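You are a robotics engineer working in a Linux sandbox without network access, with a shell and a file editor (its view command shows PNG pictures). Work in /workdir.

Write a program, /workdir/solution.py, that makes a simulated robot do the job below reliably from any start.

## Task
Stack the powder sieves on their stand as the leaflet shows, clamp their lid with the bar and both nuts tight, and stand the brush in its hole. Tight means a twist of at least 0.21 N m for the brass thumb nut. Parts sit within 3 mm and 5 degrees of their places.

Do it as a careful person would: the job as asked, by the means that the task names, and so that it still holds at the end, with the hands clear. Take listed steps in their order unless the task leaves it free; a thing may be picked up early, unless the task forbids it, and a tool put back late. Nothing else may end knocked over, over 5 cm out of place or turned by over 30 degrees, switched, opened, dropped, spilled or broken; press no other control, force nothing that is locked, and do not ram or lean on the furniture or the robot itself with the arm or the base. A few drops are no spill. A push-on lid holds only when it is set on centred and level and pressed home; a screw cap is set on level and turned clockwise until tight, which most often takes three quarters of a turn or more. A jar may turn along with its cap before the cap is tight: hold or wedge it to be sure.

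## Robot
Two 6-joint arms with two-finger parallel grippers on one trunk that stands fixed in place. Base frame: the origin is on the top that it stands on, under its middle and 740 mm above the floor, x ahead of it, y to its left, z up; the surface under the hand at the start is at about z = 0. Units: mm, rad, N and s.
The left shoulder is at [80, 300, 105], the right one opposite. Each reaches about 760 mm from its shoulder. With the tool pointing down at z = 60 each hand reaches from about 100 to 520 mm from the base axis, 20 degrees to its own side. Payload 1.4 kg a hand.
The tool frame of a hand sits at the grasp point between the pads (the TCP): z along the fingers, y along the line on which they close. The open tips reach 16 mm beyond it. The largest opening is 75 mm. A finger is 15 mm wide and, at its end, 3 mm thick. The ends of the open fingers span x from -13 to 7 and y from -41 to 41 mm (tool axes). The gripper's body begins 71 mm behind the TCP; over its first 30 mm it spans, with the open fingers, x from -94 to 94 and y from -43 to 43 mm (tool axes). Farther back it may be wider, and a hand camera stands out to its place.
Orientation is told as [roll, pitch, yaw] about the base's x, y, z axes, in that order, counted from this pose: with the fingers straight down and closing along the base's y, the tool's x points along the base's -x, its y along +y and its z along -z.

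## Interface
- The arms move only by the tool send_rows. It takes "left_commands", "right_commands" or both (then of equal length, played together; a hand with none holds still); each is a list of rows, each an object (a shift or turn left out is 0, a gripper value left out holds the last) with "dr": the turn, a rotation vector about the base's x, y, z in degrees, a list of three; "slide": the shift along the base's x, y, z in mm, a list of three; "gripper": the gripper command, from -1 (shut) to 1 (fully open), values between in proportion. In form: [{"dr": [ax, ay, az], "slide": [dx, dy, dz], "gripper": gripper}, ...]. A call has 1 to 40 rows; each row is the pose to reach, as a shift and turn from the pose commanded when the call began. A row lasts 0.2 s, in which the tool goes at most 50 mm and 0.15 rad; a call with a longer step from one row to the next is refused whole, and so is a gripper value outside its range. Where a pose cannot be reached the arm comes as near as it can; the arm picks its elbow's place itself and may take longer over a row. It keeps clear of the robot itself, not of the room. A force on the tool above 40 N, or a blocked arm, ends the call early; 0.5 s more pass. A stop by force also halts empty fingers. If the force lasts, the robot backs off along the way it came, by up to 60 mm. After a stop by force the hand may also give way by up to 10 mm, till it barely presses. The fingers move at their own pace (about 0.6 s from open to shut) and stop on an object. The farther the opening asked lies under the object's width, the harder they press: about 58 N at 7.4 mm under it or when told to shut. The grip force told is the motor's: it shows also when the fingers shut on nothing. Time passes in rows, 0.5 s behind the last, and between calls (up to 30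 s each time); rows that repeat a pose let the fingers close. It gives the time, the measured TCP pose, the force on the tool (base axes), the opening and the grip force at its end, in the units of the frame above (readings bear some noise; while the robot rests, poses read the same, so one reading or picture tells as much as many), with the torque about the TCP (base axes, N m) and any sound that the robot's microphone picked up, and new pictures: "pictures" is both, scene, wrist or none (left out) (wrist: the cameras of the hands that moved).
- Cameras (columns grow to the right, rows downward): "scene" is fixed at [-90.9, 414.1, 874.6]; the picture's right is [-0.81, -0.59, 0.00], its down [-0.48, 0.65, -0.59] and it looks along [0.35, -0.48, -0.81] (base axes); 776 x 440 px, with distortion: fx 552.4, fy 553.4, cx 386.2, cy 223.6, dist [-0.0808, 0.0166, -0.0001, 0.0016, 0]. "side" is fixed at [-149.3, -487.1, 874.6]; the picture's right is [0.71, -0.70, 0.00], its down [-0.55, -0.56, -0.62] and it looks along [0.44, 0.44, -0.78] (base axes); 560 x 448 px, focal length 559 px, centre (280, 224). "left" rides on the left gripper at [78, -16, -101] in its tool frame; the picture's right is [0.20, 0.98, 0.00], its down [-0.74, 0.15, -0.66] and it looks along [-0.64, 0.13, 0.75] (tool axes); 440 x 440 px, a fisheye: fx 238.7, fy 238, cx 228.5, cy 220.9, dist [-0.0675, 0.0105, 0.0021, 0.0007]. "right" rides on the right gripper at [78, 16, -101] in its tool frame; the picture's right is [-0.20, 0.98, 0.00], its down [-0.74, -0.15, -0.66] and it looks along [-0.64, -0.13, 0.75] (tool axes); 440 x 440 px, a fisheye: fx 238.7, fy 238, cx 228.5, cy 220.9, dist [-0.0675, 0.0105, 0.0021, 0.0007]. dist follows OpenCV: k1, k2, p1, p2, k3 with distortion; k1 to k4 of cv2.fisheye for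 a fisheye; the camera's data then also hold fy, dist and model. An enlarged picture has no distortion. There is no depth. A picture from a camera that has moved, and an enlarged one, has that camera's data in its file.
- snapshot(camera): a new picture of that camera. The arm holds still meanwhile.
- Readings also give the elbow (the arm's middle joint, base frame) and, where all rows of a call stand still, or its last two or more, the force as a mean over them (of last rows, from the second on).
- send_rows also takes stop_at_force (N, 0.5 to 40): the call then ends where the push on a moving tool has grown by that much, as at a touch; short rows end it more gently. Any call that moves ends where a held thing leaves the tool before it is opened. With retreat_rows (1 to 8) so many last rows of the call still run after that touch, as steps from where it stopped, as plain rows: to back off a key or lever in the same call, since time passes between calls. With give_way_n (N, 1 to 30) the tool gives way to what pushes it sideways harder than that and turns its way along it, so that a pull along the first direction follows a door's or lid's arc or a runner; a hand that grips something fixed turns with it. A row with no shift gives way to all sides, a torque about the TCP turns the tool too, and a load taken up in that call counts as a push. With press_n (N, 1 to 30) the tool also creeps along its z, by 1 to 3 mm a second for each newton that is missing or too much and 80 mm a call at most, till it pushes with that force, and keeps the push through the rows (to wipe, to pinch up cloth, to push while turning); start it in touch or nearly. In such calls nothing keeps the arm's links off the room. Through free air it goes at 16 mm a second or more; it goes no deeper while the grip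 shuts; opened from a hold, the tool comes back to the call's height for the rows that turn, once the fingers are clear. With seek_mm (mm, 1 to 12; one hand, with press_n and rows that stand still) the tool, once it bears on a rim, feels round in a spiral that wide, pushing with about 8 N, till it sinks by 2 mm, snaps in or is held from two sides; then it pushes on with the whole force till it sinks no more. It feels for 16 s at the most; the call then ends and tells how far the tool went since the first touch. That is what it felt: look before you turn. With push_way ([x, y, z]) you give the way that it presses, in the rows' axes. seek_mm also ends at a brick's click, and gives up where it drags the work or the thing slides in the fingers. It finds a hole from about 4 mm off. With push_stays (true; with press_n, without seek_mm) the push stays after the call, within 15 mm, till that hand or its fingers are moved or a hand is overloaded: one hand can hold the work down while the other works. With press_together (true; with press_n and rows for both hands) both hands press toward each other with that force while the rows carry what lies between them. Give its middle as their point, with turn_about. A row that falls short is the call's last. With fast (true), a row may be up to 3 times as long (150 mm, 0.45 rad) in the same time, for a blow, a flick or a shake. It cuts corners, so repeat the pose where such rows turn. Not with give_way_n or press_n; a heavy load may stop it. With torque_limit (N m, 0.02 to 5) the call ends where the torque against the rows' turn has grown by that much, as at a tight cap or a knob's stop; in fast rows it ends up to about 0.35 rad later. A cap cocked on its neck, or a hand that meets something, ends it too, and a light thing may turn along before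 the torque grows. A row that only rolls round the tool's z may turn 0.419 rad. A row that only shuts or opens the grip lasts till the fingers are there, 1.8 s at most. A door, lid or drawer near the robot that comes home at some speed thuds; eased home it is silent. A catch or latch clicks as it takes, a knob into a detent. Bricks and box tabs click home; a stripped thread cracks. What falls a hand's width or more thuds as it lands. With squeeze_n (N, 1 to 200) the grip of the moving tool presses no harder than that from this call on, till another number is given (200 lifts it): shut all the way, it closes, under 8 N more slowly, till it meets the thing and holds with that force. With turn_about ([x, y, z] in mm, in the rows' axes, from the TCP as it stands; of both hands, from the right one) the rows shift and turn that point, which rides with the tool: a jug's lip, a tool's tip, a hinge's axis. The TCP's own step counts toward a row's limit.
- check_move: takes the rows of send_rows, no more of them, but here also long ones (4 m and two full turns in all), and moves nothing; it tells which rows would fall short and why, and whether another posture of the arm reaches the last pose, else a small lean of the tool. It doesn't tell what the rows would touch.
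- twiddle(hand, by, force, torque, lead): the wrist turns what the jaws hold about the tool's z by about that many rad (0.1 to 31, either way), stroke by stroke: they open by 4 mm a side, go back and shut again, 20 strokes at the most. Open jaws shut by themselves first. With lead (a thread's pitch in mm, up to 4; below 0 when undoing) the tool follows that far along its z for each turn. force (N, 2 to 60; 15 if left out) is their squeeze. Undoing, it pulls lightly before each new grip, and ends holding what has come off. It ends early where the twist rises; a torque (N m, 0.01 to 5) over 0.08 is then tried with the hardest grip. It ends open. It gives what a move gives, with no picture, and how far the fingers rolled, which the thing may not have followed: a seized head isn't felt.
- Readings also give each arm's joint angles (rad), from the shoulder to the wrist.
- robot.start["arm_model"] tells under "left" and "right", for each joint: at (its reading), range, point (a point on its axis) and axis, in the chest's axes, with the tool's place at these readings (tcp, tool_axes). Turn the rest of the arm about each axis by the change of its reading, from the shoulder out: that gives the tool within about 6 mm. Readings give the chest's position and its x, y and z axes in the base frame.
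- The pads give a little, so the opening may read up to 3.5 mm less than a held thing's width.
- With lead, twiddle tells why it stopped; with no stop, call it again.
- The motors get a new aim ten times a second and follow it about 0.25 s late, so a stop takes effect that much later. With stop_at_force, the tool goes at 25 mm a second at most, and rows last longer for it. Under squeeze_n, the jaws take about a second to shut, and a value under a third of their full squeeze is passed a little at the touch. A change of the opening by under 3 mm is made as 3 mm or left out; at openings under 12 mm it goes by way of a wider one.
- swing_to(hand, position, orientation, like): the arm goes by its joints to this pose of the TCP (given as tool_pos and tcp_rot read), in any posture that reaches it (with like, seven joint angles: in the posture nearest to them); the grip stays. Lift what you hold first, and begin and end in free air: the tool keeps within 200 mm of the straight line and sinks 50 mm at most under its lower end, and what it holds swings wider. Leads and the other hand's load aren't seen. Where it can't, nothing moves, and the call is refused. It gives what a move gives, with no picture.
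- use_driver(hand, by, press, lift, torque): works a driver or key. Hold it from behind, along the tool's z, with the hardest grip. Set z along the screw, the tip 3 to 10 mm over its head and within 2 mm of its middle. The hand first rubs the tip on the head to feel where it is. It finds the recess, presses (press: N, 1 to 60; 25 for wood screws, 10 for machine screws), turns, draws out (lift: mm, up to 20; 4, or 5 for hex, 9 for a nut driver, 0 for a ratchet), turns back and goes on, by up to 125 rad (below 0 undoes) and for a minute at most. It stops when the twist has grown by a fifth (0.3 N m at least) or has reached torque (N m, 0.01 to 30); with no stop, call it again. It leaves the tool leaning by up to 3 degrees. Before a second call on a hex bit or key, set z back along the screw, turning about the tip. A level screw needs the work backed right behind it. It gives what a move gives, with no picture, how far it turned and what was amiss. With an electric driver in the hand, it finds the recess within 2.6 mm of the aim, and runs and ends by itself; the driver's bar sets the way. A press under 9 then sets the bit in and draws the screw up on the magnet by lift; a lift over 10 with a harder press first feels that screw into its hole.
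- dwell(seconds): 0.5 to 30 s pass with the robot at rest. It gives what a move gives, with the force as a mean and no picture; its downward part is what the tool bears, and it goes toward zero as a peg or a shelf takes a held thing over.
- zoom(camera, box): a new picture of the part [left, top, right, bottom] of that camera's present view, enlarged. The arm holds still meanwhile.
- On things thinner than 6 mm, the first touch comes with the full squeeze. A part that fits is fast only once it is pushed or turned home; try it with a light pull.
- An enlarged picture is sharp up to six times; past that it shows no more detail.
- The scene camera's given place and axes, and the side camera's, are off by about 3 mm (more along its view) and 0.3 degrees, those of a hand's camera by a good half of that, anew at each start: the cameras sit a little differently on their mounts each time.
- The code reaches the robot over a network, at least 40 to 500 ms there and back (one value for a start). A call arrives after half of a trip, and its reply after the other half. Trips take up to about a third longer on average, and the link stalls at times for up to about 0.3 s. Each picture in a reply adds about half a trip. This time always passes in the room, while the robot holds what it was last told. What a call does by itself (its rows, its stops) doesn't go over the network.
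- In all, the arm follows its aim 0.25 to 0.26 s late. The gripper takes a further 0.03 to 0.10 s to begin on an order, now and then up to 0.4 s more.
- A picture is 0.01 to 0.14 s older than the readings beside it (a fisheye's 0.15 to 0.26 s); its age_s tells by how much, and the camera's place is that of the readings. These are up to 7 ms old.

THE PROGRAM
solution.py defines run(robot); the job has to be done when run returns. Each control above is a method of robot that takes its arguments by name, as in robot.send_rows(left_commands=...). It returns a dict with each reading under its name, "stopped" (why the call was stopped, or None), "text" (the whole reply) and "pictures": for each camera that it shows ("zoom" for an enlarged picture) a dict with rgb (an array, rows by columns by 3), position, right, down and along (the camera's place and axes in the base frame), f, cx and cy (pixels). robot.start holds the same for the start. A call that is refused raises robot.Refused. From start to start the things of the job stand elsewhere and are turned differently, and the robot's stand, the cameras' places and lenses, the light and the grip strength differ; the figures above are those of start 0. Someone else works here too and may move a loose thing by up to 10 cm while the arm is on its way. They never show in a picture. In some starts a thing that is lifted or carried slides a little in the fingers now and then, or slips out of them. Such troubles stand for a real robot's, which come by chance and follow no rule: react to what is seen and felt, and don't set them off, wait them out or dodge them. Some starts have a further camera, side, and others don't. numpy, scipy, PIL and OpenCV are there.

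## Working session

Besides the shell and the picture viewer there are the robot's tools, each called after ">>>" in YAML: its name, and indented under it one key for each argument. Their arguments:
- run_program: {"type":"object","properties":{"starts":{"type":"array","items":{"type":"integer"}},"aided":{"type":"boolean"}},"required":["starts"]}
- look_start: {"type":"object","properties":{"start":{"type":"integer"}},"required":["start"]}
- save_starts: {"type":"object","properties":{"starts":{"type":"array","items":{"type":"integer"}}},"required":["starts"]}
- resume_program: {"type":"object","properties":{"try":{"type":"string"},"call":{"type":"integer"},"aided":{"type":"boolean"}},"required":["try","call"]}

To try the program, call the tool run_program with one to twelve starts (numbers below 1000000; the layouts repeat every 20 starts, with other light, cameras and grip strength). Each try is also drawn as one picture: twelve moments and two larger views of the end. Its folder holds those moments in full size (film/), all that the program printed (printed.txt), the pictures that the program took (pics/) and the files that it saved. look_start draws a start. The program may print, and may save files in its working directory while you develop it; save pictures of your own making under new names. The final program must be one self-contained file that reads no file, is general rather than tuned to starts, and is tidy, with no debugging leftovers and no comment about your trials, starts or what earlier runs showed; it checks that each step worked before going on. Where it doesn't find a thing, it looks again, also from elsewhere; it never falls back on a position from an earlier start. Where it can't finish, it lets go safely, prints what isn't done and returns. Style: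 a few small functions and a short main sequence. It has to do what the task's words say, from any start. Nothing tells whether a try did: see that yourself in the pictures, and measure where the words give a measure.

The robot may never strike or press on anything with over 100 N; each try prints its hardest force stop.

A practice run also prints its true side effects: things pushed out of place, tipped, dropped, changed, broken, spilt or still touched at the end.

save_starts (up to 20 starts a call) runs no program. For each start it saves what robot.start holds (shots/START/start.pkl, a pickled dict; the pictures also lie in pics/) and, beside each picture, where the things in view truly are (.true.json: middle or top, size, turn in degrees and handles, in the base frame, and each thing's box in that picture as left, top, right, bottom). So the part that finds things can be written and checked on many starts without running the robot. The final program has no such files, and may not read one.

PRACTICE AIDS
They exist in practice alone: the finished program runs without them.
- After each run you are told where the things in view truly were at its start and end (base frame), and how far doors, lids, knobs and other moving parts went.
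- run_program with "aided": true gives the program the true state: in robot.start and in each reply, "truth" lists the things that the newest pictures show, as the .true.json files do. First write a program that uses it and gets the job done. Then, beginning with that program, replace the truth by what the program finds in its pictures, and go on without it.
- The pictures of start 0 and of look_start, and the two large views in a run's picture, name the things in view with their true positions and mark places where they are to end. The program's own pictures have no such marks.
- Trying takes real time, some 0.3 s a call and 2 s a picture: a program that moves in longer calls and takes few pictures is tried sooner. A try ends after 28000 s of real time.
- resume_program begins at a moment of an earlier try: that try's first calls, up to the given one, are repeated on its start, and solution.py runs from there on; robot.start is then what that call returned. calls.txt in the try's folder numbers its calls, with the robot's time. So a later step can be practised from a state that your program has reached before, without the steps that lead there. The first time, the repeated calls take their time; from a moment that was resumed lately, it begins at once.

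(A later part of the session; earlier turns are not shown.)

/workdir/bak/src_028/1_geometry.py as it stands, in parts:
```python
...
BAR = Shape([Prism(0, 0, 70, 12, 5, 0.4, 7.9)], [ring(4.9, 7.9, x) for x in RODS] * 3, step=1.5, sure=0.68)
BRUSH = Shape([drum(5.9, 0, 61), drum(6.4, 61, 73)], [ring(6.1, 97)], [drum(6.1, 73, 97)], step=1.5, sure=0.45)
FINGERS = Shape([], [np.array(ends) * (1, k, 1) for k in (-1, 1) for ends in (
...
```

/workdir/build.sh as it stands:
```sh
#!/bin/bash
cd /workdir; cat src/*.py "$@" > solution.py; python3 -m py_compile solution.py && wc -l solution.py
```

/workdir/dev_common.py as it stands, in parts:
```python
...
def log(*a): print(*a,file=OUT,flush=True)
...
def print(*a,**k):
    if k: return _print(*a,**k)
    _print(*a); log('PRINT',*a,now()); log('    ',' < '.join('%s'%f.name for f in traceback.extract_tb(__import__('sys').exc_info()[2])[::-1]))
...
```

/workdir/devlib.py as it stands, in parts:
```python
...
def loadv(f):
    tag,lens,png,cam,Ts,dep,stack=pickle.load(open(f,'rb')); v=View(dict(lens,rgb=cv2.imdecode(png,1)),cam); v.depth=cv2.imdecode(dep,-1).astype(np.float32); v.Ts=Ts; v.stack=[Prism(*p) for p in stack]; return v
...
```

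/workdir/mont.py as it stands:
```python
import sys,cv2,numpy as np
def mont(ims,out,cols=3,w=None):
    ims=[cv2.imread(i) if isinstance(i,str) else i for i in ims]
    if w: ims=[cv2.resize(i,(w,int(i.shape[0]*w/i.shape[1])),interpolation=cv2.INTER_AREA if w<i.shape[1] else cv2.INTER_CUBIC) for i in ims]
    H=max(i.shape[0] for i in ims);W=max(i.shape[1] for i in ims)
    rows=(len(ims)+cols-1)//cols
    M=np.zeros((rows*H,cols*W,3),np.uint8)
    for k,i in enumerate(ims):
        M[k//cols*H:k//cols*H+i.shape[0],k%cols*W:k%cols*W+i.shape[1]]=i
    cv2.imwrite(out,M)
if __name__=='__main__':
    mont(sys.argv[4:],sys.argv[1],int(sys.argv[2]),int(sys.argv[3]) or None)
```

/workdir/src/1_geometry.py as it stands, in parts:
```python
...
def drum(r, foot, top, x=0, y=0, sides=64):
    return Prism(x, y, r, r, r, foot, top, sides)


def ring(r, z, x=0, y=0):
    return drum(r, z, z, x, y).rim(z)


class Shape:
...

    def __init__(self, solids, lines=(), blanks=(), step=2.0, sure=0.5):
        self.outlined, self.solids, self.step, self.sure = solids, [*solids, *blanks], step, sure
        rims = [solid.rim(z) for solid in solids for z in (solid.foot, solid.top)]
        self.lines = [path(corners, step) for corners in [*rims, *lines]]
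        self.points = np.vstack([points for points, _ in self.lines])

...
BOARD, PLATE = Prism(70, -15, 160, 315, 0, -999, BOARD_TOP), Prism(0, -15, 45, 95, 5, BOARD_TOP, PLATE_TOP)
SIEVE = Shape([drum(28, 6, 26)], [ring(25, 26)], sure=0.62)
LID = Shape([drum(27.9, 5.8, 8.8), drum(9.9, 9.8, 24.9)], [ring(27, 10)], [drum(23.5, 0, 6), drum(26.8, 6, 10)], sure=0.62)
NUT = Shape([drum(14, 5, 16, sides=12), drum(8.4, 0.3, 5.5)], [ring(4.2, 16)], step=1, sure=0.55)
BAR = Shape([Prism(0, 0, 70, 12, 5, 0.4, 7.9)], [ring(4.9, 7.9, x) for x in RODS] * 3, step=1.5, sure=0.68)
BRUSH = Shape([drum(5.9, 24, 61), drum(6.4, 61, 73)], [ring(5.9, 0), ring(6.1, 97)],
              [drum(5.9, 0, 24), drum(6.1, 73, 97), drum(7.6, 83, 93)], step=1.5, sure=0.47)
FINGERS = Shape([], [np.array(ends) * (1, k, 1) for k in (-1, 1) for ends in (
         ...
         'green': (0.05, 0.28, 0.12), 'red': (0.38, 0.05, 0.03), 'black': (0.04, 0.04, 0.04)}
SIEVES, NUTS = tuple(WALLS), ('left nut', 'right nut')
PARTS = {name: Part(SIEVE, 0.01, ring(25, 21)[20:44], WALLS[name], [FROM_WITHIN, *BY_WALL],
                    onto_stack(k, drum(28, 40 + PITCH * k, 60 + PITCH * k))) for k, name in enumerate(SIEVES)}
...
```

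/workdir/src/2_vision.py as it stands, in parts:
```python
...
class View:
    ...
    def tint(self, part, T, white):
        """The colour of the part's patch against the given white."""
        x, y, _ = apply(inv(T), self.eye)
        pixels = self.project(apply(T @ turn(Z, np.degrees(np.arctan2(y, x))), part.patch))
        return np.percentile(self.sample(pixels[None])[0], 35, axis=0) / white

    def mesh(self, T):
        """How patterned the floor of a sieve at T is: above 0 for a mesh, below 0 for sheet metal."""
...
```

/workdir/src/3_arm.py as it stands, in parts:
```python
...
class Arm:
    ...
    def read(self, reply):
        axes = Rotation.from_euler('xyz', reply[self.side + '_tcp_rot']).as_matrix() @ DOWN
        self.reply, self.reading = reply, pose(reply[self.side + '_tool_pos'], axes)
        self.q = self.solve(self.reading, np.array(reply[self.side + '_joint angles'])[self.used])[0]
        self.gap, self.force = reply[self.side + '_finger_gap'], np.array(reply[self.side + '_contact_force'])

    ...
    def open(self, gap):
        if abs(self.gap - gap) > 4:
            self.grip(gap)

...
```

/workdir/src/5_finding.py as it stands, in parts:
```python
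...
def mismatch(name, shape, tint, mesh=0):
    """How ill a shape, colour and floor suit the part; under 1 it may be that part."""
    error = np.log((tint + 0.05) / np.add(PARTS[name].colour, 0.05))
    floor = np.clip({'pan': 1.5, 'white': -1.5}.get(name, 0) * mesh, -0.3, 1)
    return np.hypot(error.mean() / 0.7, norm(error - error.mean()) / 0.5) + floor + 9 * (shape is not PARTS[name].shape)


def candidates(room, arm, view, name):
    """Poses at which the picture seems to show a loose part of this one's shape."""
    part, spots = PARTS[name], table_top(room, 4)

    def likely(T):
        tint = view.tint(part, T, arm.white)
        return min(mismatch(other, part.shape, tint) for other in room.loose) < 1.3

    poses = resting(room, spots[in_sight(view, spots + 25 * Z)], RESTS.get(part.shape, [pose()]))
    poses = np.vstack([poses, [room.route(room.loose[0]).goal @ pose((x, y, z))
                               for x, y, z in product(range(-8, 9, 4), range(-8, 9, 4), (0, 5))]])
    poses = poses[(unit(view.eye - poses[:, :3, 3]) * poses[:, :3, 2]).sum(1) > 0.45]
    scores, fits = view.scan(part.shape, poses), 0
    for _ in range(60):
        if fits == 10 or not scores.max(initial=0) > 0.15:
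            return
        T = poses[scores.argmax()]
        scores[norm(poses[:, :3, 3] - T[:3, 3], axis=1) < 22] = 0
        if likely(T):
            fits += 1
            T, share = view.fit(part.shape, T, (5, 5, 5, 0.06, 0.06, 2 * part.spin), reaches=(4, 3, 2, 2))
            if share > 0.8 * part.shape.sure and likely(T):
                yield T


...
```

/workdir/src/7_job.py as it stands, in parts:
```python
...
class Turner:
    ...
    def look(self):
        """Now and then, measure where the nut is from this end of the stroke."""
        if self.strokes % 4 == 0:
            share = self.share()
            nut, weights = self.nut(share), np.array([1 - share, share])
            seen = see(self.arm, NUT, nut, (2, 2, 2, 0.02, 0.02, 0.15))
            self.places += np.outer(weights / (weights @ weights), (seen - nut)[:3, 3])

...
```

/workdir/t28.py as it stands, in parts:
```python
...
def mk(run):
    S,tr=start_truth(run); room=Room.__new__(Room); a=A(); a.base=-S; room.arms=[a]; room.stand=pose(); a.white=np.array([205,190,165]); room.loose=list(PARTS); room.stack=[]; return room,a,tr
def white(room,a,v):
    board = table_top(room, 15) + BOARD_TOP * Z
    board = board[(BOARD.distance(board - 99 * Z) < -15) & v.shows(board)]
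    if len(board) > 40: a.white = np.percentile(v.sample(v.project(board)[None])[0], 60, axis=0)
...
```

```bash
cd /workdir && awk '/view 16 /{p=1} p{print; n++} n>42{exit}' runs/029_start6/log.txt | grep -v -E "stand|learn" | cut -c1-170; python3 - <<'E'
import cv2
from mont import mont
ims=[cv2.imread(f'runs/029_start{s}/{f}') for s,f in ((12,'o036_lwide.jpg'),(12,'o042_lwide.jpg'),(6,'o018_rwide.jpg'))]
mont(ims,'v/m.jpg',3,520)
E
```

```text
 view 16 right [  26.8 -216.7  217.6] [t52 c32 cpu8 22:26]
 view 18 right [  27.9 -214.8  218. ] [t52 c34 cpu8 22:26]
   see 19 r sieve d [-0.9 -1.3  2.8  0.5 -0.6  0. ] 0.80 at [181.8   0.5  11. ] t0 TRUE green [182.   1.  12.] t0 y125
   see 20 r sieve d [-2.6  1.1 -1.9  1.9  3.8  0. ] 0.37 at [ -74.4 -160.4    3.9] t10 TRUE pan [-110. -261.    6.] t18 y88
   see 21 r sieve d [ 1.4  0.4  0.7 -1.   0.9 -0. ] 0.79 at [ 146.1 -335.7   11. ] t25 TRUE blue [ 147. -341.    8.] t25 y-9
   see 22 r sieve d [-0.2 -0.5 -0.4 -0.6 -1.4  0. ] 0.80 at [-106.3 -261.6    7.9] t18 TRUE pan [-110. -261.    6.] t18 y88
   see 23 r lid d [-0.4  0.3  0.3 -0.5  0.1  0. ] 0.55 at [ -81.1 -156.9    5.8] t1 TRUE lid [ -79. -158.   12.] t0 y-20
   see 24 r nut d [-0.9 -1.3  3.6 -0.1 -0.3 -9. ] 0.75 at [111.5 -45.6  12. ] t0 TRUE nut [112. -45.  12.] t0 y92
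   see 25 r nut d [-1.5 -0.7  3.9  0.6 -0.6 -5. ] 0.75 at [ 151.3 -112.6   12.4] t0 TRUE nut [ 152. -112.   12.] t0 y-172
   see 26 r brush d [ 3.6  6.3 -5.  -4.2  0.7 -0. ] 0.47 at [ 141.7 -284.5   10.4] t0 TRUE brush [ 140.  -283.    12.5] t0 y-90
  lost ['white', 'yellow', 'red', 'black', 'lid', 'bar', 'brush']
 view 27 left [ 48.5 181.9 251.7] [t69 c46 cpu15 22:27]
   see 28 l sieve d [-1.6  0.9 -1.5  1.6  2.8  0. ] 0.81 at [-73.5 259.   11.6] t1 TRUE red [-70. 258.  12.] t0 y47
   see 29 l lid d [ 0.2  3.1  8.8  2.1 -2.7 -0. ] 0.39 at [ 67.4 299.7  15.6] t13 TRUE lid [ -79. -158.   12.] t0 y-20
   see 30 l bar d [-0.3  0.8  1.8  3.8  0.1  0. ] 0.86 at [136.4 194.8  21.8] t0 TRUE bar [140. 195.  24.] t0 y-90
  lost ['white', 'yellow', 'black', 'lid', 'brush']
 view 31 right [  80.1 -356.9  193.1] [t82 c53 cpu19 22:27]
   see 32 r brush d [ 1.2  0.6  4.3 -0.2  0.2 -0. ] 0.50 at [ 136.5 -286.    12.9] t2 TRUE brush [ 140.  -283.    12.5] t0 y-90
  lost ['white', 'yellow', 'black', 'lid']
 view 33 right [  91.5 -450.   173.5] [t88 c62 cpu20 22:27]
  lost ['white', 'yellow', 'black', 'lid']
 view 34 right [  18.6 -159.9  187.2] [t98 c69 cpu21 22:27]
 view 36 right [  21.  -160.4  187.3] [t98 c71 cpu22 22:27]
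   see 37 r sieve d [ 1.4 -0.7 -0.3 -1.4 -2.6  0. ] 0.89 at [-105.4  -18.     7.5] t18 TRUE white [-109.  -17.    6.] t18 y-101
   see 38 r sieve d [ 0.1 -0.5  0.4  0.1 -0.2  0. ] 0.55 at [ 54.2 135.3  10. ] t0 TRUE black [ 54. 134.  12.] t0 y-69
   see 39 r lid d [-0.2 -0.   0.6 -1.2  1.4  0. ] 0.57 at [ -81.  -157.7    6.7] t3 TRUE lid [ -79. -158.   12.] t0 y-20
  lost ['yellow', 'black', 'lid']
 view 40 left [ 35.2 257.9 222.3] [t105 c79 cpu23 22:27]
   see 41 l sieve d [ 0.2  1.   1.9 -1.1 -1.1  0. ] 0.79 at [ 49.2 135.    9.5] t1 TRUE black [ 54. 134.  12.] t0 y-69
   see 42 l sieve d [ 3.8 -5.9 13.8 -2.  -0.5  0. ] 0.38 at [166.9  20.9  22.9] t1 TRUE green [182.   1.  12.] t0 y125
   see 43 l lid d [ 1.1 -0.   1.6  0.8 -1.3 -0. ] 0.37 at [ 67.4 293.9  15.1] t13 TRUE lid [ -79. -158.   12.] t0 y-20
  lost ['yellow', 'lid']
 view 44 left [ 23.7 156.7 260.4] [t116 c87 cpu24 22:28]
   see 45 l lid d [ 6.2  1.4  5.8  4.7  2.2 -0. ] 0.32 at [ 56.1 136.9   6.5] t7 TRUE lid [ -79. -158.   12.] t0 y-20
   see 46 l lid d [-2.  -2.4  1.9  0.   0.6  0. ] 0.37 at [ 62.6 295.1   7.4] t3 TRUE lid [ -79. -158.   12.] t0 y-20
  lost ['yellow', 'lid']
 view 47 right [  -1.3 -332.4  240.8] [t122 c93 cpu26 22:28]
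  lost ['yellow', 'lid']
 view 48 left [ 12.4  78.5 214.7] [t126 c97 cpu26 22:28]
```

View /workdir/v/m.jpg

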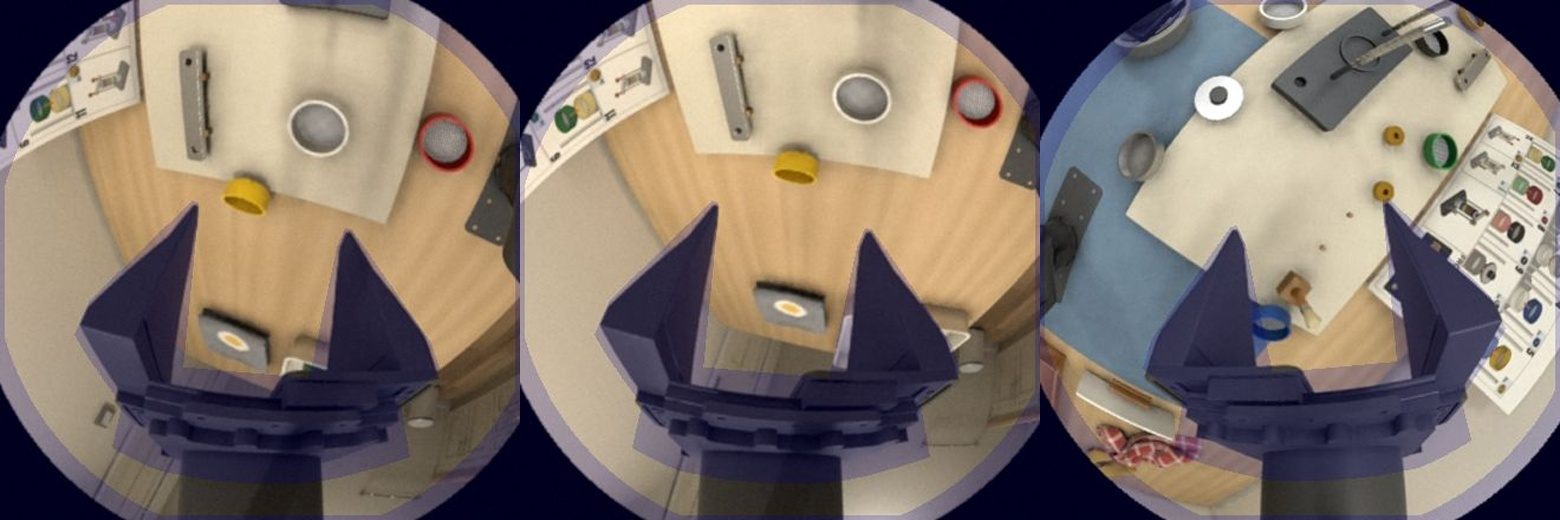

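```bash
cd /workdir && cat > t29.py <<'E'
import sys,re,numpy as np,collections
D=collections.defaultdict(list)
for run in sys.argv[1:]:
    mode=0
    for l in open(run+'/log.txt'):
        if l.startswith(' view'): mode=1
        if l.startswith('  lost'): mode=0
        m=re.match(r'   see (\d+) (\w) (\w+) .*\] ([\d.-]+) at \[(.*?)\] t(\d+) ?(TRUE (\w+) \[(.*?)\])?',l)
        if m and mode and m[3]!='stand':
            at=np.array(m[5].split(),float); tr=np.array(m[9].split(),float) if m[9] else None
            D[m[3],bool(tr is not None and np.linalg.norm(at-tr)<16)].append(float(m[4]))
for k in sorted(D): v=sorted(D[k],reverse=not k[1]); print(k,len(v),v[:14])
E
python3 t29.py runs/029_start* runs/028_start*; python3 mont.py v/m.jpg 4 380 runs/029_start6/o023_rlid.jpg runs/029_start6/o039_rlid.jpg runs/029_start6/o026_rbrush.jpg runs/029_start6/o032_rbrush.jpg
```

```text
('bar', False) 2 [0.64, 0.63]
('bar', True) 10 [0.72, 0.74, 0.76, 0.78, 0.78, 0.79, 0.81, 0.84, 0.85, 0.86]
('brush', False) 6 [0.41, 0.39, 0.34, 0.29, 0.28, 0.26]
('brush', True) 12 [0.32, 0.47, 0.5, 0.5, 0.5, 0.54, 0.54, 0.55, 0.55, 0.56, 0.6, 0.64]
('lid', False) 17 [0.42, 0.41, 0.39, 0.37, 0.37, 0.37, 0.36, 0.36, 0.35, 0.34, 0.33, 0.33, 0.33, 0.32]
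('lid', True) 15 [0.47, 0.55, 0.57, 0.59, 0.61, 0.66, 0.71, 0.72, 0.72, 0.75, 0.75, 0.75, 0.76, 0.77]
('nut', True) 20 [0.71, 0.74, 0.74, 0.75, 0.75, 0.75, 0.75, 0.76, 0.76, 0.76, 0.77, 0.78, 0.79, 0.8]
('sieve', False) 27 [0.75, 0.61, 0.51, 0.48, 0.47, 0.47, 0.47, 0.45, 0.45, 0.44, 0.44, 0.42, 0.4, 0.4]
('sieve', True) 86 [0.32, 0.4, 0.41, 0.48, 0.49, 0.51, 0.55, 0.6, 0.61, 0.68, 0.72, 0.72, 0.73, 0.74]
```

View /workdir/v/m.jpg

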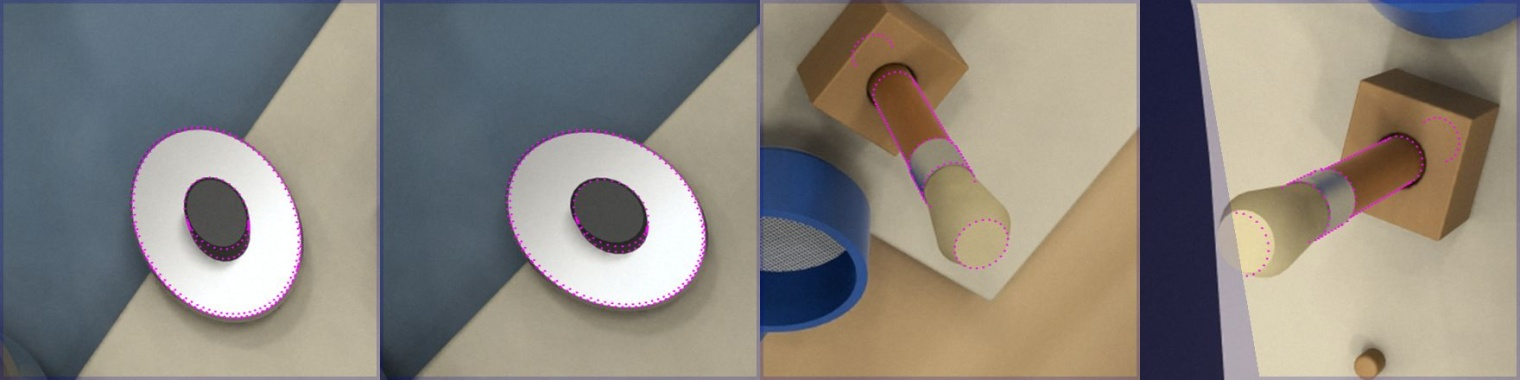

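```bash
cd /workdir && python3 - <<'E'
def sub(f,a,b,n=1):
    s=open(f).read(); assert s.count(a)>=1,(f,a); open(f,'w').write(s.replace(a,b) if n==0 else s.replace(a,b,n))
g='src/1_geometry.py'
sub(g,"[ring(25, 26)], sure=0.62)","[ring(25, 26)], sure=0.6)")
sub(g,"drum(26.8, 6, 10)], sure=0.62)","drum(26.8, 6, 10)], sure=0.52)")
sub(g,"[ring(5.9, 0), ring(6.1, 97)]","[ring(6.1, 97)]")
sub(g,"sure=0.47","sure=0.5")
f='src/5_finding.py'
sub(f,"share > 0.8 * part.shape.sure","share > 0.7 * part.shape.sure")
sub(f,"    error = np.log((tint + 0.05) / np.add(PARTS[name].colour, 0.05))\n","    seen, wanted = (np.log(np.add(colour, 0.04 + 0.15 * max(colour))) for colour in (tint, PARTS[name].colour))\n    error = seen - wanted\n")
sub(f,"norm(error - error.mean()) / 0.5)","norm(error - error.mean()) / 0.42)")
E
cat > t30.py <<'E'
from t28 import *
import re,collections
D=collections.defaultdict(list)
for run in sys.argv[1:]:
    room,a,tr=mk(run); mode=0
    for l in open(run+'/log.txt'):
        m=re.match(r' view (\d+) (\w)',l)
        if m: mode=1; white(room,a,loadv(f'{run}/o{int(m[1]):03d}_{m[2]}wide.pkl'))
        if l.startswith('  lost'): mode=0
        m=re.match(r'   see (\d+) (\w) (\w+) .*\] ([\d.-]+) at \[(.*?)\] t(\d+) ?(TRUE (\w+) \[(.*?)\])?',l)
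        if m and mode and m[3]!='stand' and m[9] and float(m[4])>.55 and norm(np.array(m[5].split(),float)-np.array(m[9].split(),float))<16:
            v=loadv(f'{run}/o{int(m[1]):03d}_{m[2]}{m[3]}.pkl'); n=m[8].replace('nut','left nut'); p=PARTS[n]; look=(p.shape,v.tint(p,v.Ts[0],a.white),v.mesh(v.Ts[0]))
            D[n].append((mismatch(n,*look),min(mismatch(o,*look) for o in PARTS if o!=n and 'nut' not in o),look[1]))
for n,v in D.items(): print(n,len(v),'own',np.sort([x[0] for x in v])[-4:],'other',np.sort([x[1] for x in v])[:3],np.median([x[2] for x in v],0))
E
OMP_NUM_THREADS=1 python3 t30.py runs/029_start* runs/028_start*; ./build.sh dev_common.py
```

```text
yellow 10 own [0.2  0.2  0.23 0.26] other [2.24 2.32 2.33] [0.6  0.45 0.01]
black 10 own [0.31 0.35 0.51 0.8 ] other [1.83 1.85 1.93] [0.05 0.05 0.05]
red 10 own [0.23 0.26 0.33 0.7 ] other [2.21 2.34 2.42] [0.39 0.05 0.04]
white 13 own [0.05 0.11 0.11 0.12] other [1.38 1.38 1.39] [0.58 0.59 0.62]
bar 10 own [0.15 0.19 0.29 0.56] other [9.03 9.59 9.59] [0.77 0.78 0.83]
left nut 20 own [0.3  0.3  0.31 0.89] other [9.68 9.7  9.71] [0.71 0.54 0.16]
lid 13 own [0.37 0.37 0.52 0.61] other [8.8  8.82 8.85] [0.3  0.31 0.35]
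green 10 own [0.24 0.28 0.29 0.3 ] other [2.   2.04 2.04] [0.07 0.32 0.14]
pan 15 own [0.37 0.45 0.48 1.32] other [0.17 1.15 1.18] [0.5  0.51 0.57]
blue 11 own [0.21 0.25 0.31 0.51] other [1.91 1.99 2.05] [0.06 0.18 0.43]
brush 3 own [0.1  0.13 0.14] other [ 9.94  9.95 10.07] [0.48 0.33 0.21]
1352 solution.py
```

```bash
cd /workdir && sed -i 's/^            D\[n\].append/            if n=="pan" and mismatch(n,*look)>.4: print(run,l[:120],look[1:],norm(v.eye-v.Ts[0][:3,3]))\n            D[n].append/' t30.py && OMP_NUM_THREADS=1 python3 t30.py runs/029_start* runs/028_start* | grep -A1 "^runs"
```

```text
runs/028_start4    see 133 r sieve d [ 1.6  0.6  1.   0.1 -0.4  0. ] 0.82 at [ -93.  -246.4   11.7] t26 TRUE pan [-100. -248.    9.] t26 (array([0.63, 0.66, 0.73], dtype=float32), np.float32(-0.8031634)) 344.02094812305495
runs/028_start6    see 17 r sieve d [ 0.8 -0.8 -0.3 -2.3 -4.3  0. ] 0.83 at [-106.  -259.5    5.7] t17 TRUE pan [-110. -261.    6.] t18  (array([0.2 , 0.21, 0.22], dtype=float32), np.float32(-0.6894673)) 410.59379555412403
runs/028_start6    see 144 r sieve d [ 0.5 -6.9 10.1  0.8  0.5  0. ] 0.60 at [-16.   20.2  42. ] t2 TRUE pan [-12.   8.  34.] t0 y-72
 (array([0.48, 0.49, 0.5 ], dtype=float32), np.float32(1.0362144)) 390.7008298988515
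```

>>> run_program:
  starts: [0,4,6,7,12,19]
  aided: true

```text
start 0: the program ran to its end; ended at 2066 s after 1289 calls; force stops 0; side effects: none; picture: runs/030_start0/film.png
truly, at the start (base frame, mm): steel sieve pan middle [130.0, -150.0, 22.0], turned -162.0 degrees; white powder sieve middle [229.0, 100.0, 25.0], turned 172.0 degrees; blue powder sieve middle [278.0, -379.0, 25.0], turned 90.0 degrees; yellow powder sieve middle [287.0, 192.0, 25.0], turned -170.0 degrees; green powder sieve middle [339.0, -176.0, 25.0], turned -152.0 degrees; red powder sieve middle [100.0, 101.0, 13.0], turned -30.0 degrees; black powder sieve middle [374.0, -82.0, 25.0], turned -14.0 degrees; sieve lid middle [194.0, -250.0, 25.0], turned -158.0 degrees; clamp bar middle [370.0, 120.0, 28.0], turned -90.0 degrees; sieve brush middle [370.0, -358.0, 61.0], turned -90.0 degrees; brass thumb nut middle [311.0, 68.0, 20.0], turned -143.0 degrees; brass thumb nut middle [439.0, -150.0, 20.0], turned -116.0 degrees; cream work board middle [300.0, -90.0, 17.0], turned -90.0 degrees; sieve stand middle [230.0, -90.0, 117.0], turned -90.0 degrees; leaflet middle [575.0, -21.0, 133.0], turned -91.0 degrees; folded grey t-shirt middle [347.0, 683.0, 31.0], turned 1.0 degrees
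truly, at the end (base frame, mm): steel sieve pan middle [230.0, -74.0, 47.0], turned -30.0 degrees; white powder sieve middle [229.0, -74.0, 67.0], turned 22.0 degrees; blue powder sieve middle [230.0, -75.0, 87.0], turned -133.0 degrees; yellow powder sieve middle [230.0, -75.0, 107.0], turned 174.0 degrees; green powder sieve middle [230.0, -76.0, 127.0], turned -167.0 degrees; red powder sieve middle [229.0, -75.0, 147.0], turned -150.0 degrees; black powder sieve middle [229.0, -75.0, 167.0], turned 121.0 degrees; sieve lid middle [229.0, -75.0, 187.0], turned -112.0 degrees; clamp bar middle [229.0, -75.0, 204.0], turned -90.0 degrees; sieve brush middle [208.0, -163.0, 67.0], turned -76.0 degrees; brass thumb nut middle [230.0, -20.0, 215.0], turned 152.0 degrees; brass thumb nut middle [229.0, -130.0, 216.0], turned -28.0 degrees; sieve stand middle [230.0, -90.0, 117.0], turned -90.0 degrees; cream work board middle [300.0, -90.0, 17.0], turned -90.0 degrees; folded grey t-shirt middle [347.0, 683.0, 31.0], turned 1.0 degrees; divider middle [265.0, -700.0, 34.0], turned 0.0 degrees
bar: it cannot be taken where it lies

start 4: the program ran to its end; ended at 3301 s after 2157 calls; force stops 0; side effects: none; picture: runs/030_start4/film.png
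truly, at the start (base frame, mm): steel sieve pan middle [180.0, -223.0, 22.0], turned 68.0 degrees; white powder sieve middle [167.0, 292.0, 19.0], turned -178.0 degrees; blue powder sieve middle [333.0, -320.0, 20.0], turned 114.0 degrees; yellow powder sieve middle [346.0, 286.0, 25.0], turned 39.0 degrees; green powder sieve middle [353.0, -196.0, 25.0], turned -113.0 degrees; red powder sieve middle [160.0, -22.0, 13.0], turned 31.0 degrees; black powder sieve middle [340.0, 180.0, 25.0], turned -90.0 degrees; sieve lid middle [188.0, -317.0, 21.0], turned 161.0 degrees; clamp bar middle [420.0, 220.0, 28.0], turned -90.0 degrees; sieve brush middle [417.0, -260.0, 61.0], turned -94.0 degrees; brass thumb nut middle [466.0, 1.0, 20.0], turned -47.0 degrees; brass thumb nut middle [436.0, 111.0, 20.0], turned -154.0 degrees; cream work board middle [350.0, 10.0, 17.0], turned -90.0 degrees; sieve stand middle [280.0, 10.0, 117.0], turned -90.0 degrees; divider middle [315.0, -600.0, 34.0], turned 0.0 degrees; slotted block middle [315.0, -600.0, 10.0], turned 0.0 degrees
truly, at the end (base frame, mm): steel sieve pan middle [279.0, 26.0, 47.0], turned -118.0 degrees; white powder sieve middle [279.0, 26.0, 67.0], turned 171.0 degrees; blue powder sieve middle [279.0, 26.0, 87.0], turned 37.0 degrees; yellow powder sieve middle [279.0, 26.0, 107.0], turned 125.0 degrees; green powder sieve middle [279.0, 26.0, 127.0], turned -173.0 degrees; red powder sieve middle [279.0, 26.0, 147.0], turned 76.0 degrees; black powder sieve middle [279.0, 26.0, 167.0], turned -46.0 degrees; sieve lid middle [280.0, 26.0, 187.0], turned -42.0 degrees; clamp bar middle [279.0, 26.0, 204.0], turned -90.0 degrees; sieve brush middle [416.0, -261.0, 61.0], turned -101.0 degrees;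 brass thumb nut middle [279.0, -29.0, 216.0], turned -51.0 degrees; brass thumb nut middle [280.0, 81.0, 216.0], turned -77.0 degrees; sieve stand middle [280.0, 11.0, 117.0], turned -90.0 degrees; cream work board middle [350.0, 10.0, 17.0], turned -90.0 degrees; leaflet middle [630.0, -11.0, 133.0], turned -91.0 degrees
lid: stopped in row 5 (right hand): the held thing left the tool; the commanded pose is now the measured one
left nut: it does not go home
tightening the nuts: stopped in row 18 (left hand): the held thing left the tool; the commanded pose is now the measured one
tightening the nuts: row 3 steps farther than a row can; nothing moved
tightening the nuts: row 3 steps farther than a row can; nothing moved
tightening the nuts: row 3 steps farther than a row can; nothing moved
tightening the nuts: row 3 steps farther than a row can; nothing moved
tightening the nuts: row 3 steps farther than a row can; nothing moved
tightening the nuts: row 3 steps farther than a row can; nothing moved
tightening the nuts: row 3 steps farther than a row can; nothing moved
tightening the nuts: row 3 steps farther than a row can; nothing moved
tightening the nuts: row 3 steps farther than a row can; nothing moved
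tightening the nuts: row 3 steps farther than a row can; nothing moved
tightening the nuts: row 3 steps farther than a row can; nothing moved
tightening the nuts: given up; not done: tightening the nuts, brush

start 6: the program ran to its end; ended at 3208 s after 1714 calls; force stops 0; side effects: none; picture: runs/030_start6/film.png
truly, at the start (base frame, mm): steel sieve pan middle [120.0, -136.0, 19.0], turned 88.0 degrees; white powder sieve middle [121.0, 108.0, 19.0], turned -101.0 degrees; blue powder sieve middle [377.0, -216.0, 21.0], turned -9.0 degrees; yellow powder sieve middle [299.0, 422.0, 25.0], turned -135.0 degrees; green powder sieve middle [412.0, 126.0, 25.0], turned 125.0 degrees; red powder sieve middle [160.0, 383.0, 25.0], turned 47.0 degrees; black powder sieve middle [284.0, 259.0, 25.0], turned -69.0 degrees; sieve lid middle [151.0, -33.0, 25.0], turned -20.0 degrees; clamp bar middle [370.0, 320.0, 28.0], turned -90.0 degrees; sieve brush middle [370.0, -158.0, 61.0], turned -90.0 degrees; brass thumb nut middle [342.0, 80.0, 20.0], turned 92.0 degrees; brass thumb nut middle [382.0, 13.0, 20.0], turned -172.0 degrees; cream work board middle [300.0, 110.0, 17.0], turned -90.0 degrees; leaflet middle [572.0, 110.0, 133.0], turned -90.0 degrees; divider middle [265.0, -500.0, 34.0], turned 0.0 degrees; sieve stand middle [230.0, 110.0, 117.0], turned -90.0 degrees
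truly, at the end (base frame, mm): steel sieve pan middle [229.0, 128.0, 47.0], turned -80.0 degrees; white powder sieve middle [229.0, 127.0, 67.0], turned -103.0 degrees; blue powder sieve middle [229.0, 128.0, 87.0], turned -56.0 degrees; yellow powder sieve middle [228.0, 128.0, 107.0], turned -61.0 degrees; green powder sieve middle [228.0, 129.0, 127.0], turned 48.0 degrees; red powder sieve middle [228.0, 130.0, 147.0], turned 44.0 degrees; black powder sieve middle [228.0, 131.0, 167.0], turned -71.0 degrees; sieve lid middle [227.0, 131.0, 187.0], turned -97.0 degrees; clamp bar middle [231.0, 126.0, 203.0], turned 90.0 degrees; sieve brush middle [208.0, 40.0, 67.0], turned -122.0 degrees; brass thumb nut middle [230.0, 182.0, 217.0], turned 76.0 degrees; brass thumb nut middle [230.0, 72.0, 214.0], turned 87.0 degrees; divider middle [265.0, -500.0, 34.0], turned 0.0 degrees; slotted block middle [265.0, -500.0, 10.0], turned 0.0 degrees; sieve stand middle [230.0, 112.0, 117.0], turned -90.0 degrees; cream work board middle [300.0, 111.0, 17.0], turned -90.0 degrees

start 7: the program ran to its end; ended at 3233 s after 1983 calls; force stops 0; side effects: none; picture: runs/030_start7/film.png
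truly, at the start (base frame, mm): steel sieve pan middle [294.0, -338.0, 25.0], turned 0.0 degrees; white powder sieve middle [154.0, 149.0, 13.0], turned -31.0 degrees; blue powder sieve middle [440.0, -421.0, 20.0], turned 112.0 degrees; yellow powder sieve middle [336.0, 210.0, 25.0], turned 139.0 degrees; green powder sieve middle [340.0, -260.0, 25.0], turned -90.0 degrees; red powder sieve middle [244.0, 109.0, 25.0], turned 15.0 degrees; black powder sieve middle [426.0, -7.0, 25.0], turned -33.0 degrees; sieve lid middle [163.0, -299.0, 16.0], turned -50.0 degrees; clamp bar middle [420.0, 120.0, 28.0], turned -90.0 degrees; sieve brush middle [420.0, -358.0, 61.0], turned -90.0 degrees; brass thumb nut middle [468.0, -119.0, 20.0], turned -83.0 degrees; brass thumb nut middle [362.0, -178.0, 20.0], turned -109.0 degrees; cream work board middle [350.0, -90.0, 17.0], turned -90.0 degrees; sieve stand middle [280.0, -90.0, 117.0], turned -90.0 degrees; leaflet middle [634.0, -93.0, 133.0], turned -90.0 degrees; folded grey t-shirt middle [397.0, 683.0, 31.0], turned 1.0 degrees
truly, at the end (base frame, mm): steel sieve pan middle [280.0, -74.0, 47.0], turned 14.0 degrees; white powder sieve middle [279.0, -73.0, 67.0], turned 58.0 degrees; blue powder sieve middle [280.0, -74.0, 87.0], turned 142.0 degrees; yellow powder sieve middle [280.0, -74.0, 107.0], turned -177.0 degrees; green powder sieve middle [279.0, -73.0, 127.0], turned -76.0 degrees; red powder sieve middle [279.0, -73.0, 147.0], turned 29.0 degrees; black powder sieve middle [279.0, -73.0, 167.0], turned 11.0 degrees; sieve lid middle [279.0, -74.0, 187.0], turned -35.0 degrees; clamp bar middle [281.0, -73.0, 204.0], turned -90.0 degrees; sieve brush middle [420.0, -358.0, 61.0], turned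 -90.0 degrees; brass thumb nut middle [281.0, -19.0, 215.0], turned -31.0 degrees; brass thumb nut middle [280.0, -129.0, 216.0], turned 70.0 degrees; sieve stand middle [280.0, -89.0, 117.0], turned -91.0 degrees; divider middle [315.0, -700.0, 34.0], turned 0.0 degrees; folded grey t-shirt middle [397.0, 683.0, 31.0], turned 1.0 degrees; cream work board middle [350.0, -89.0, 17.0], turned -90.0 degrees
left nut: it does not go home
tightening the nuts: row 3 steps farther than a row can; nothing moved
tightening the nuts: row 3 steps farther than a row can; nothing moved
tightening the nuts: row 3 steps farther than a row can; nothing moved
tightening the nuts: row 3 steps farther than a row can; nothing moved
tightening the nuts: there is no room for the hand
tightening the nuts: row 3 steps farther than a row can; nothing moved
tightening the nuts: there is no room for the hand
tightening the nuts: row 3 steps farther than a row can; nothing moved
tightening the nuts: row 3 steps farther than a row can; nothing moved
tightening the nuts: row 3 steps farther than a row can; nothing moved
tightening the nuts: row 3 steps farther than a row can; nothing moved
tightening the nuts: row 3 steps farther than a row can; nothing moved
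tightening the nuts: given up; not done: tightening the nuts, brush

start 12: the program ran to its end; ended at 973 s after 787 calls; force stops 0; side effects: ss bar is still touched; picture: runs/030_start12/film.png
truly, at the start (base frame, mm): steel sieve pan middle [159.0, -170.0, 13.0], turned 7.0 degrees; white powder sieve middle [280.0, 324.0, 25.0], turned 44.0 degrees; blue powder sieve middle [474.0, -122.0, 25.0], turned -180.0 degrees; yellow powder sieve middle [356.0, 432.0, 23.0], turned 18.0 degrees; green powder sieve middle [359.0, -63.0, 25.0], turned -90.0 degrees; red powder sieve middle [161.0, 304.0, 13.0], turned -173.0 degrees; black powder sieve middle [379.0, 81.0, 25.0], turned -40.0 degrees; sieve lid middle [301.0, -150.0, 25.0], turned 130.0 degrees; clamp bar middle [420.0, 320.0, 28.0], turned -90.0 degrees; sieve brush middle [420.0, -158.0, 61.0], turned -90.0 degrees; brass thumb nut middle [458.0, 19.0, 20.0], turned 127.0 degrees; brass thumb nut middle [437.0, -55.0, 20.0], turned 172.0 degrees; cream work board middle [350.0, 110.0, 17.0], turned -90.0 degrees; sieve stand middle [280.0, 110.0, 117.0], turned -90.0 degrees; divider middle [315.0, -500.0, 34.0], turned 0.0 degrees; slotted block middle [315.0, -500.0, 10.0], turned 0.0 degrees
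truly, at the end (base frame, mm): steel sieve pan middle [280.0, 124.0, 47.0], turned -8.0 degrees; white powder sieve middle [279.0, 125.0, 67.0], turned 149.0 degrees; blue powder sieve middle [279.0, 125.0, 87.0], turned -135.0 degrees; yellow powder sieve middle [279.0, 125.0, 107.0], turned -28.0 degrees; green powder sieve middle [278.0, 125.0, 127.0], turned -45.0 degrees; red powder sieve middle [277.0, 125.0, 147.0], turned -175.0 degrees; black powder sieve middle [276.0, 125.0, 167.0], turned -130.0 degrees; sieve lid middle [276.0, 125.0, 187.0], turned 174.0 degrees; clamp bar middle [420.0, 320.0, 71.0], turned -90.0 degrees; sieve brush middle [420.0, -158.0, 61.0], turned -90.0 degrees; brass thumb nut middle [458.0, 19.0, 20.0], turned 127.0 degrees; brass thumb nut middle [437.0, -55.0, 20.0], turned 172.0 degrees; cream work board middle [350.0, 110.0, 17.0], turned -90.0 degrees; sieve stand middle [280.0, 110.0, 117.0], turned -90.0 degrees; divider middle [315.0, -500.0, 34.0], turned 0.0 degrees; leaflet middle [622.0, 110.0, 133.0], turned -90.0 degrees
bar: there is no room for the hand
bar: there is no place to lay it down
bar: there is no place to lay it down
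bar: there is no place to lay it down
bar: there is no place to lay it down
bar: there is no place to lay it down
bar: there is no place to lay it down
bar: there is no place to lay it down
bar: there is no place to lay it down
bar: there is no place to lay it down
bar: there is no place to lay it down
bar: there is no place to lay it down
bar: given up; not done: bar, left nut, right nut, tightening the nuts, brush

start 19: the program ran to its end; ended at 3070 s after 1833 calls; force stops 0; side effects: none; picture: runs/030_start19/film.png
truly, at the start (base frame, mm): steel sieve pan middle [161.0, -111.0, 13.0], turned -71.0 degrees; white powder sieve middle [209.0, 161.0, 25.0], turned -47.0 degrees; blue powder sieve middle [352.0, -265.0, 25.0], turned 88.0 degrees; yellow powder sieve middle [504.0, 270.0, 25.0], turned 162.0 degrees; green powder sieve middle [384.0, 18.0, 25.0], turned -32.0 degrees; red powder sieve middle [181.0, 272.0, 22.0], turned -162.0 degrees; black powder sieve middle [347.0, 234.0, 25.0], turned -10.0 degrees; sieve lid middle [239.0, -280.0, 25.0], turned 28.0 degrees; clamp bar middle [420.0, 220.0, 28.0], turned -90.0 degrees; sieve brush middle [420.0, -258.0, 61.0], turned -90.0 degrees; brass thumb nut middle [473.0, 139.0, 20.0], turned -89.0 degrees; brass thumb nut middle [416.0, -62.0, 20.0], turned -85.0 degrees; cream work board middle [350.0, 10.0, 17.0], turned -90.0 degrees; sieve stand middle [280.0, 10.0, 117.0], turned -90.0 degrees; divider middle [315.0, -600.0, 34.0], turned 0.0 degrees; slotted block middle [315.0, -600.0, 10.0], turned 0.0 degrees
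truly, at the end (base frame, mm): steel sieve pan middle [280.0, 26.0, 47.0], turned -86.0 degrees; white powder sieve middle [280.0, 26.0, 67.0], turned -90.0 degrees; blue powder sieve middle [279.0, 26.0, 87.0], turned 0.0 degrees; yellow powder sieve middle [279.0, 26.0, 107.0], turned 148.0 degrees; green powder sieve middle [279.0, 27.0, 127.0], turned 41.0 degrees; red powder sieve middle [279.0, 27.0, 147.0], turned -148.0 degrees; black powder sieve middle [279.0, 27.0, 167.0], turned 33.0 degrees; sieve lid middle [279.0, 27.0, 187.0], turned 45.0 degrees; clamp bar middle [280.0, 25.0, 204.0], turned 90.0 degrees; sieve brush middle [420.0, -258.0, 61.0], turned -90.0 degrees; brass thumb nut middle [280.0, 81.0, 216.0], turned 172.0 degrees; brass thumb nut middle [279.0, -29.0, 216.0], turned -126.0 degrees; divider middle [315.0, -600.0, 34.0], turned 0.0 degrees; slotted block middle [315.0, -600.0, 10.0], turned 0.0 degrees; sieve stand middle [280.0, 11.0, 117.0], turned -90.0 degrees
red: a part is not where it was expected
bar: a part is not where it was expected
bar: it cannot be taken where it lies
bar: it cannot be taken where it lies
bar: it cannot be taken where it lies
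bar: it cannot be taken where it lies
bar: it cannot be taken where it lies
bar: it cannot be taken where it lies
tightening the nuts: row 3 steps farther than a row can; nothing moved
tightening the nuts: row 3 steps farther than a row can; nothing moved
tightening the nuts: row 3 steps farther than a row can; nothing moved
tightening the nuts: row 3 steps farther than a row can; nothing moved
tightening the nuts: row 3 steps farther than a row can; nothing moved
tightening the nuts: row 3 steps farther than a row can; nothing moved
tightening the nuts: row 3 steps farther than a row can; nothing moved
tightening the nuts: row 3 steps farther than a row can; nothing moved
tightening the nuts: row 3 steps farther than a row can; nothing moved
tightening the nuts: row 3 steps farther than a row can; nothing moved
tightening the nuts: row 3 steps farther than a row can; nothing moved
tightening the nuts: row 3 steps farther than a row can; nothing moved
tightening the nuts: given up; not done: tightening the nuts, brush
```

```bash
cd /workdir; grep -E "^(SAVED|END)" runs/030_start0/log.txt | tr '\n' ' '; awk '/SAVED tightening/{p=1} p{print}' runs/030_start0/log.txt | cut -c1-200 | awk 'NR<=40'
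```

```text
SAVED pan [t47 c28 cpu9 22:33] SAVED white [t244 c200 cpu37 22:37] SAVED blue [t334 c264 cpu45 22:38] SAVED yellow [t420 c324 cpu54 22:40] SAVED green [t500 c387 cpu63 22:41] SAVED red [t575 c443 cpu72 22:42] SAVED black [t655 c505 cpu82 22:44] SAVED lid [t729 c564 cpu90 22:45] SAVED bar [t804 c626 cpu104 22:47] SAVED left_nut [t912 c714 cpu118 22:49] SAVED right_nut [t984 c774 cpu128 22:51] SAVED tightening_the_nuts [t1059 c839 cpu137 22:52] SAVED brush [t1948 c1211 cpu148 23:36] END [t2066 c1289 cpu162 23:38] SAVED tightening_the_nuts [t1059 c839 cpu137 22:52]
   see 272 l nut d [  0.9   2.3   1.1  -0.2  -0.1 -11.9] 0.78 at [  2.3  55.9 216.1] t0 TRUE nut [  0.  55. 215.] t0 y-105
   see 273 l nut d [ 0.  -0.5 -0.2 -0.1  0.1 -0. ] 0.78 at [  1.9  55.7 215.8] t0 TRUE nut [  0.  55. 215.] t0 y-105
   see 274 l nut d [ -0.5   0.    0.6  -0.2  -0.2 -11.2] 0.71 at [  1.6  56.  216.5] t0 TRUE nut [  0.  55. 215.] t0 y-105
   see 275 l nut d [ 0.2  0.3 -1.1 -0.1 -0.4 -0.9] 0.71 at [  1.9  55.9 215.4] t0 TRUE nut [  0.  55. 215.] t0 y-105
   see 276 r nut d [  0.3  -2.6   0.5  -0.   -0.  -14.8] 0.77 at [  2.  -56.6 215.5] t0 TRUE nut [  0. -55. 215.] t0 y-75
   see 277 r nut d [-0.5  0.8  0.1  0.1 -0.1 -1.1] 0.77 at [  1.2 -56.2 215.6] t0 TRUE nut [  0. -55. 215.] t0 y-75
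   see 278 r nut d [ -0.5   0.1  -0.1   0.1  -0.  -12.7] 0.75 at [  0.8 -56.5 215.5] t0 TRUE nut [  0. -55. 215.] t0 y-75
   see 279 r nut d [ 0.7  0.5 -0.9  0.  -0.2  0.2] 0.69 at [  0.2 -55.8 214.6] t0 TRUE nut [  0. -55. 215.] t0 y-75
   see 280 l nut d [ 0.6 -0.8  0.2 -0.1 -0.4 -1.1] 0.71 at [  1.1  55.3 215.6] t0 TRUE nut [  0.  55. 215.] t0 y-106
   see 281 l nut d [-1.9 -0.5 -0.2 -0.1  0.2  4.6] 0.67 at [ -0.3  55.7 216.3] t0 TRUE nut [  0.  55. 215.] t0 y-106
   stroke left [  1.6  56.2 214.7  -0.2   0.5 -89.2] F [-3.   2.1 -0.3] [0.04, 0.04, 0.08] 26.7
   stroke left [  1.1  56.4 213.7  -0.3   0.6 -89.1] F [-0.5 -1.3 -0.1] [0.05, 0.13, 0.1] 27.0
   stroke left [  1.6  55.7 214.6  -0.5   0.1 -89.1] F [-3.2  1.7 -0.4] [0.0, 0.1, 0.1] 27.2
   stroke right [ -0.3 -56.8 216.1  -0.4   0.5   1.3] F [-1.1 -2.6 -1. ] [-0.17, -0.01, 0.11] 25.4
   see 282 r nut d [-0.1 -0.2  0.5 -0.   0.2  7.7] 0.71 at [  0.7 -56.7 215.6] t0 TRUE nut [  0. -55. 215.] t0 y-156
   see 283 r nut d [ 0.3 -0.1 -0.1  0.  -0.2  8.4] 0.69 at [  0.3 -55.6 214.2] t0 TRUE nut [  0. -55. 215.] t0 y-156
   stroke left [  1.5  56.3 214.1  -0.3   0.3 -89.4] F [-2.8  1.4  0.3] [-0.04, 0.03, 0.07] 27.0
   stroke right [ -0.1 -56.1 215.1  -0.3   0.3   0.8] F [ 0.8 -1.1 -4.6] [-0.17, 0.1, 0.14] 25.4
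   see 284 l nut d [-0.4 -0.3  0.1 -0.  -0.4 -8.1] 0.69 at [  0.8  55.6 214.5] t0 TRUE nut [  0.  55. 214.] t0 y-84
   see 285 l nut d [-0.  -0.2 -0.  -0.1  0.3 -3.2] 0.66 at [ -0.4  55.5 215.1] t0 TRUE nut [  0.  55. 214.] t0 y-84
   stroke left [  1.6  54.3 215.   -0.6  -0.1 -89.5] F [-3.8  1.6 -0.6] [-0.06, 0.15, 0.11] 25.5
   stroke right [  0.2 -56.4 215.5  -0.2   0.3   0.4] F [1.1 2.6 3. ] [-0.24, 0.14, 0.04] 25.4
   stroke left [  1.4  56.1 213.2  -0.4   0.7 -89.4] F [-1.2 -0.6  0.5] [0.01, 0.12, 0.08] 25.5
   stroke right [  0.5 -55.9 215.2  -0.3   0.2   1.1] F [ 0.7 -1.7 -0.7] [-0.18, 0.11, 0.12] 25.4
   stroke left [  1.6  56.6 214.2  -0.3   0.4 -89.3] F [-1.8 -0.6  0.6] [0.08, 0.07, 0.1] 25.7
   stroke right [ -0.1 -56.  214.3  -0.2   0.3   1.2] F [ 1.  -1.8 -3.1] [-0.19, 0.08, 0.12] 25.5
   see 286 r nut d [-0.5  0.8  0.1 -0.   0.1  8.7] 0.75 at [  0.2 -55.9 214.5] t0 TRUE nut [  0. -55. 214.] t0 y-156
   see 287 r nut d [ 0.3 -0.1  0.4 -0.  -0.2  8.1] 0.71 at [  0.4 -55.3 213.3] t0 TRUE nut [  0. -55. 214.] t0 y-156
   stroke right [ -0.1 -55.9 213.8  -0.5  -0.    1. ] F [ 1.  -1.2 -3.9] [-0.2, 0.05, 0.09] 25.4
   stroke left [  1.6  56.7 213.7  -0.1   0.2 -89. ] F [-1.1 -0.1  1.1] [0.04, 0.1, 0.1] 25.7
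   stroke right [  0.1 -56.  214.9  -0.7  -0.1   1.2] F [-0.5 -2.2  0.6] [-0.16, 0.08, 0.09] 25.5
   see 288 l nut d [ 0.7 -0.5  0.1 -0.1 -0.4 10.8] 0.72 at [  0.3  55.  213.4] t0 TRUE nut [  0.  55. 213.] t0 y-65
   see 289 l nut d [ 0.3  0.  -0.  -0.   0.3 13.1] 0.64 at [ -0.1  55.5 213.9] t0 TRUE nut [  0.  55. 213.] t0 y-65
   stroke left [  1.2  55.7 214.6  -0.3   0.3 -89.4] F [-0.2 -0.1  0. ] [0.03, 0.07, 0.09] 25.7
   stroke left [  0.7  55.6 214.   -0.1   0.1 -89.7] F [ 2.4 -2.4  3.3] [0.08, 0.08, 0.07] 26.3
   stroke right [  0.6 -55.8 214.8  -0.6  -0.4   1. ] F [ 0.1 -1.3 -0.5] [-0.15, 0.06, 0.07] 25.4
   stroke left [  1.4  56.6 211.5   0.3   0.5 -89.1] F [-1.4  0.5  0.1] [0.07, 0.03, 0.12] 26.3
   stroke right [ -0.8 -55.7 213.2  -0.4   0.1   0.9] F [ 1.5 -0.7 -4. ] [-0.16, 0.05, 0.12] 25.5
   see 290 r nut d [-0.4  0.2 -0.1 -0.   0.2  8. ] 0.71 at [ -0.2 -55.7 213.2] t0 TRUE nut [  0. -55. 212.] t0 y-156
```

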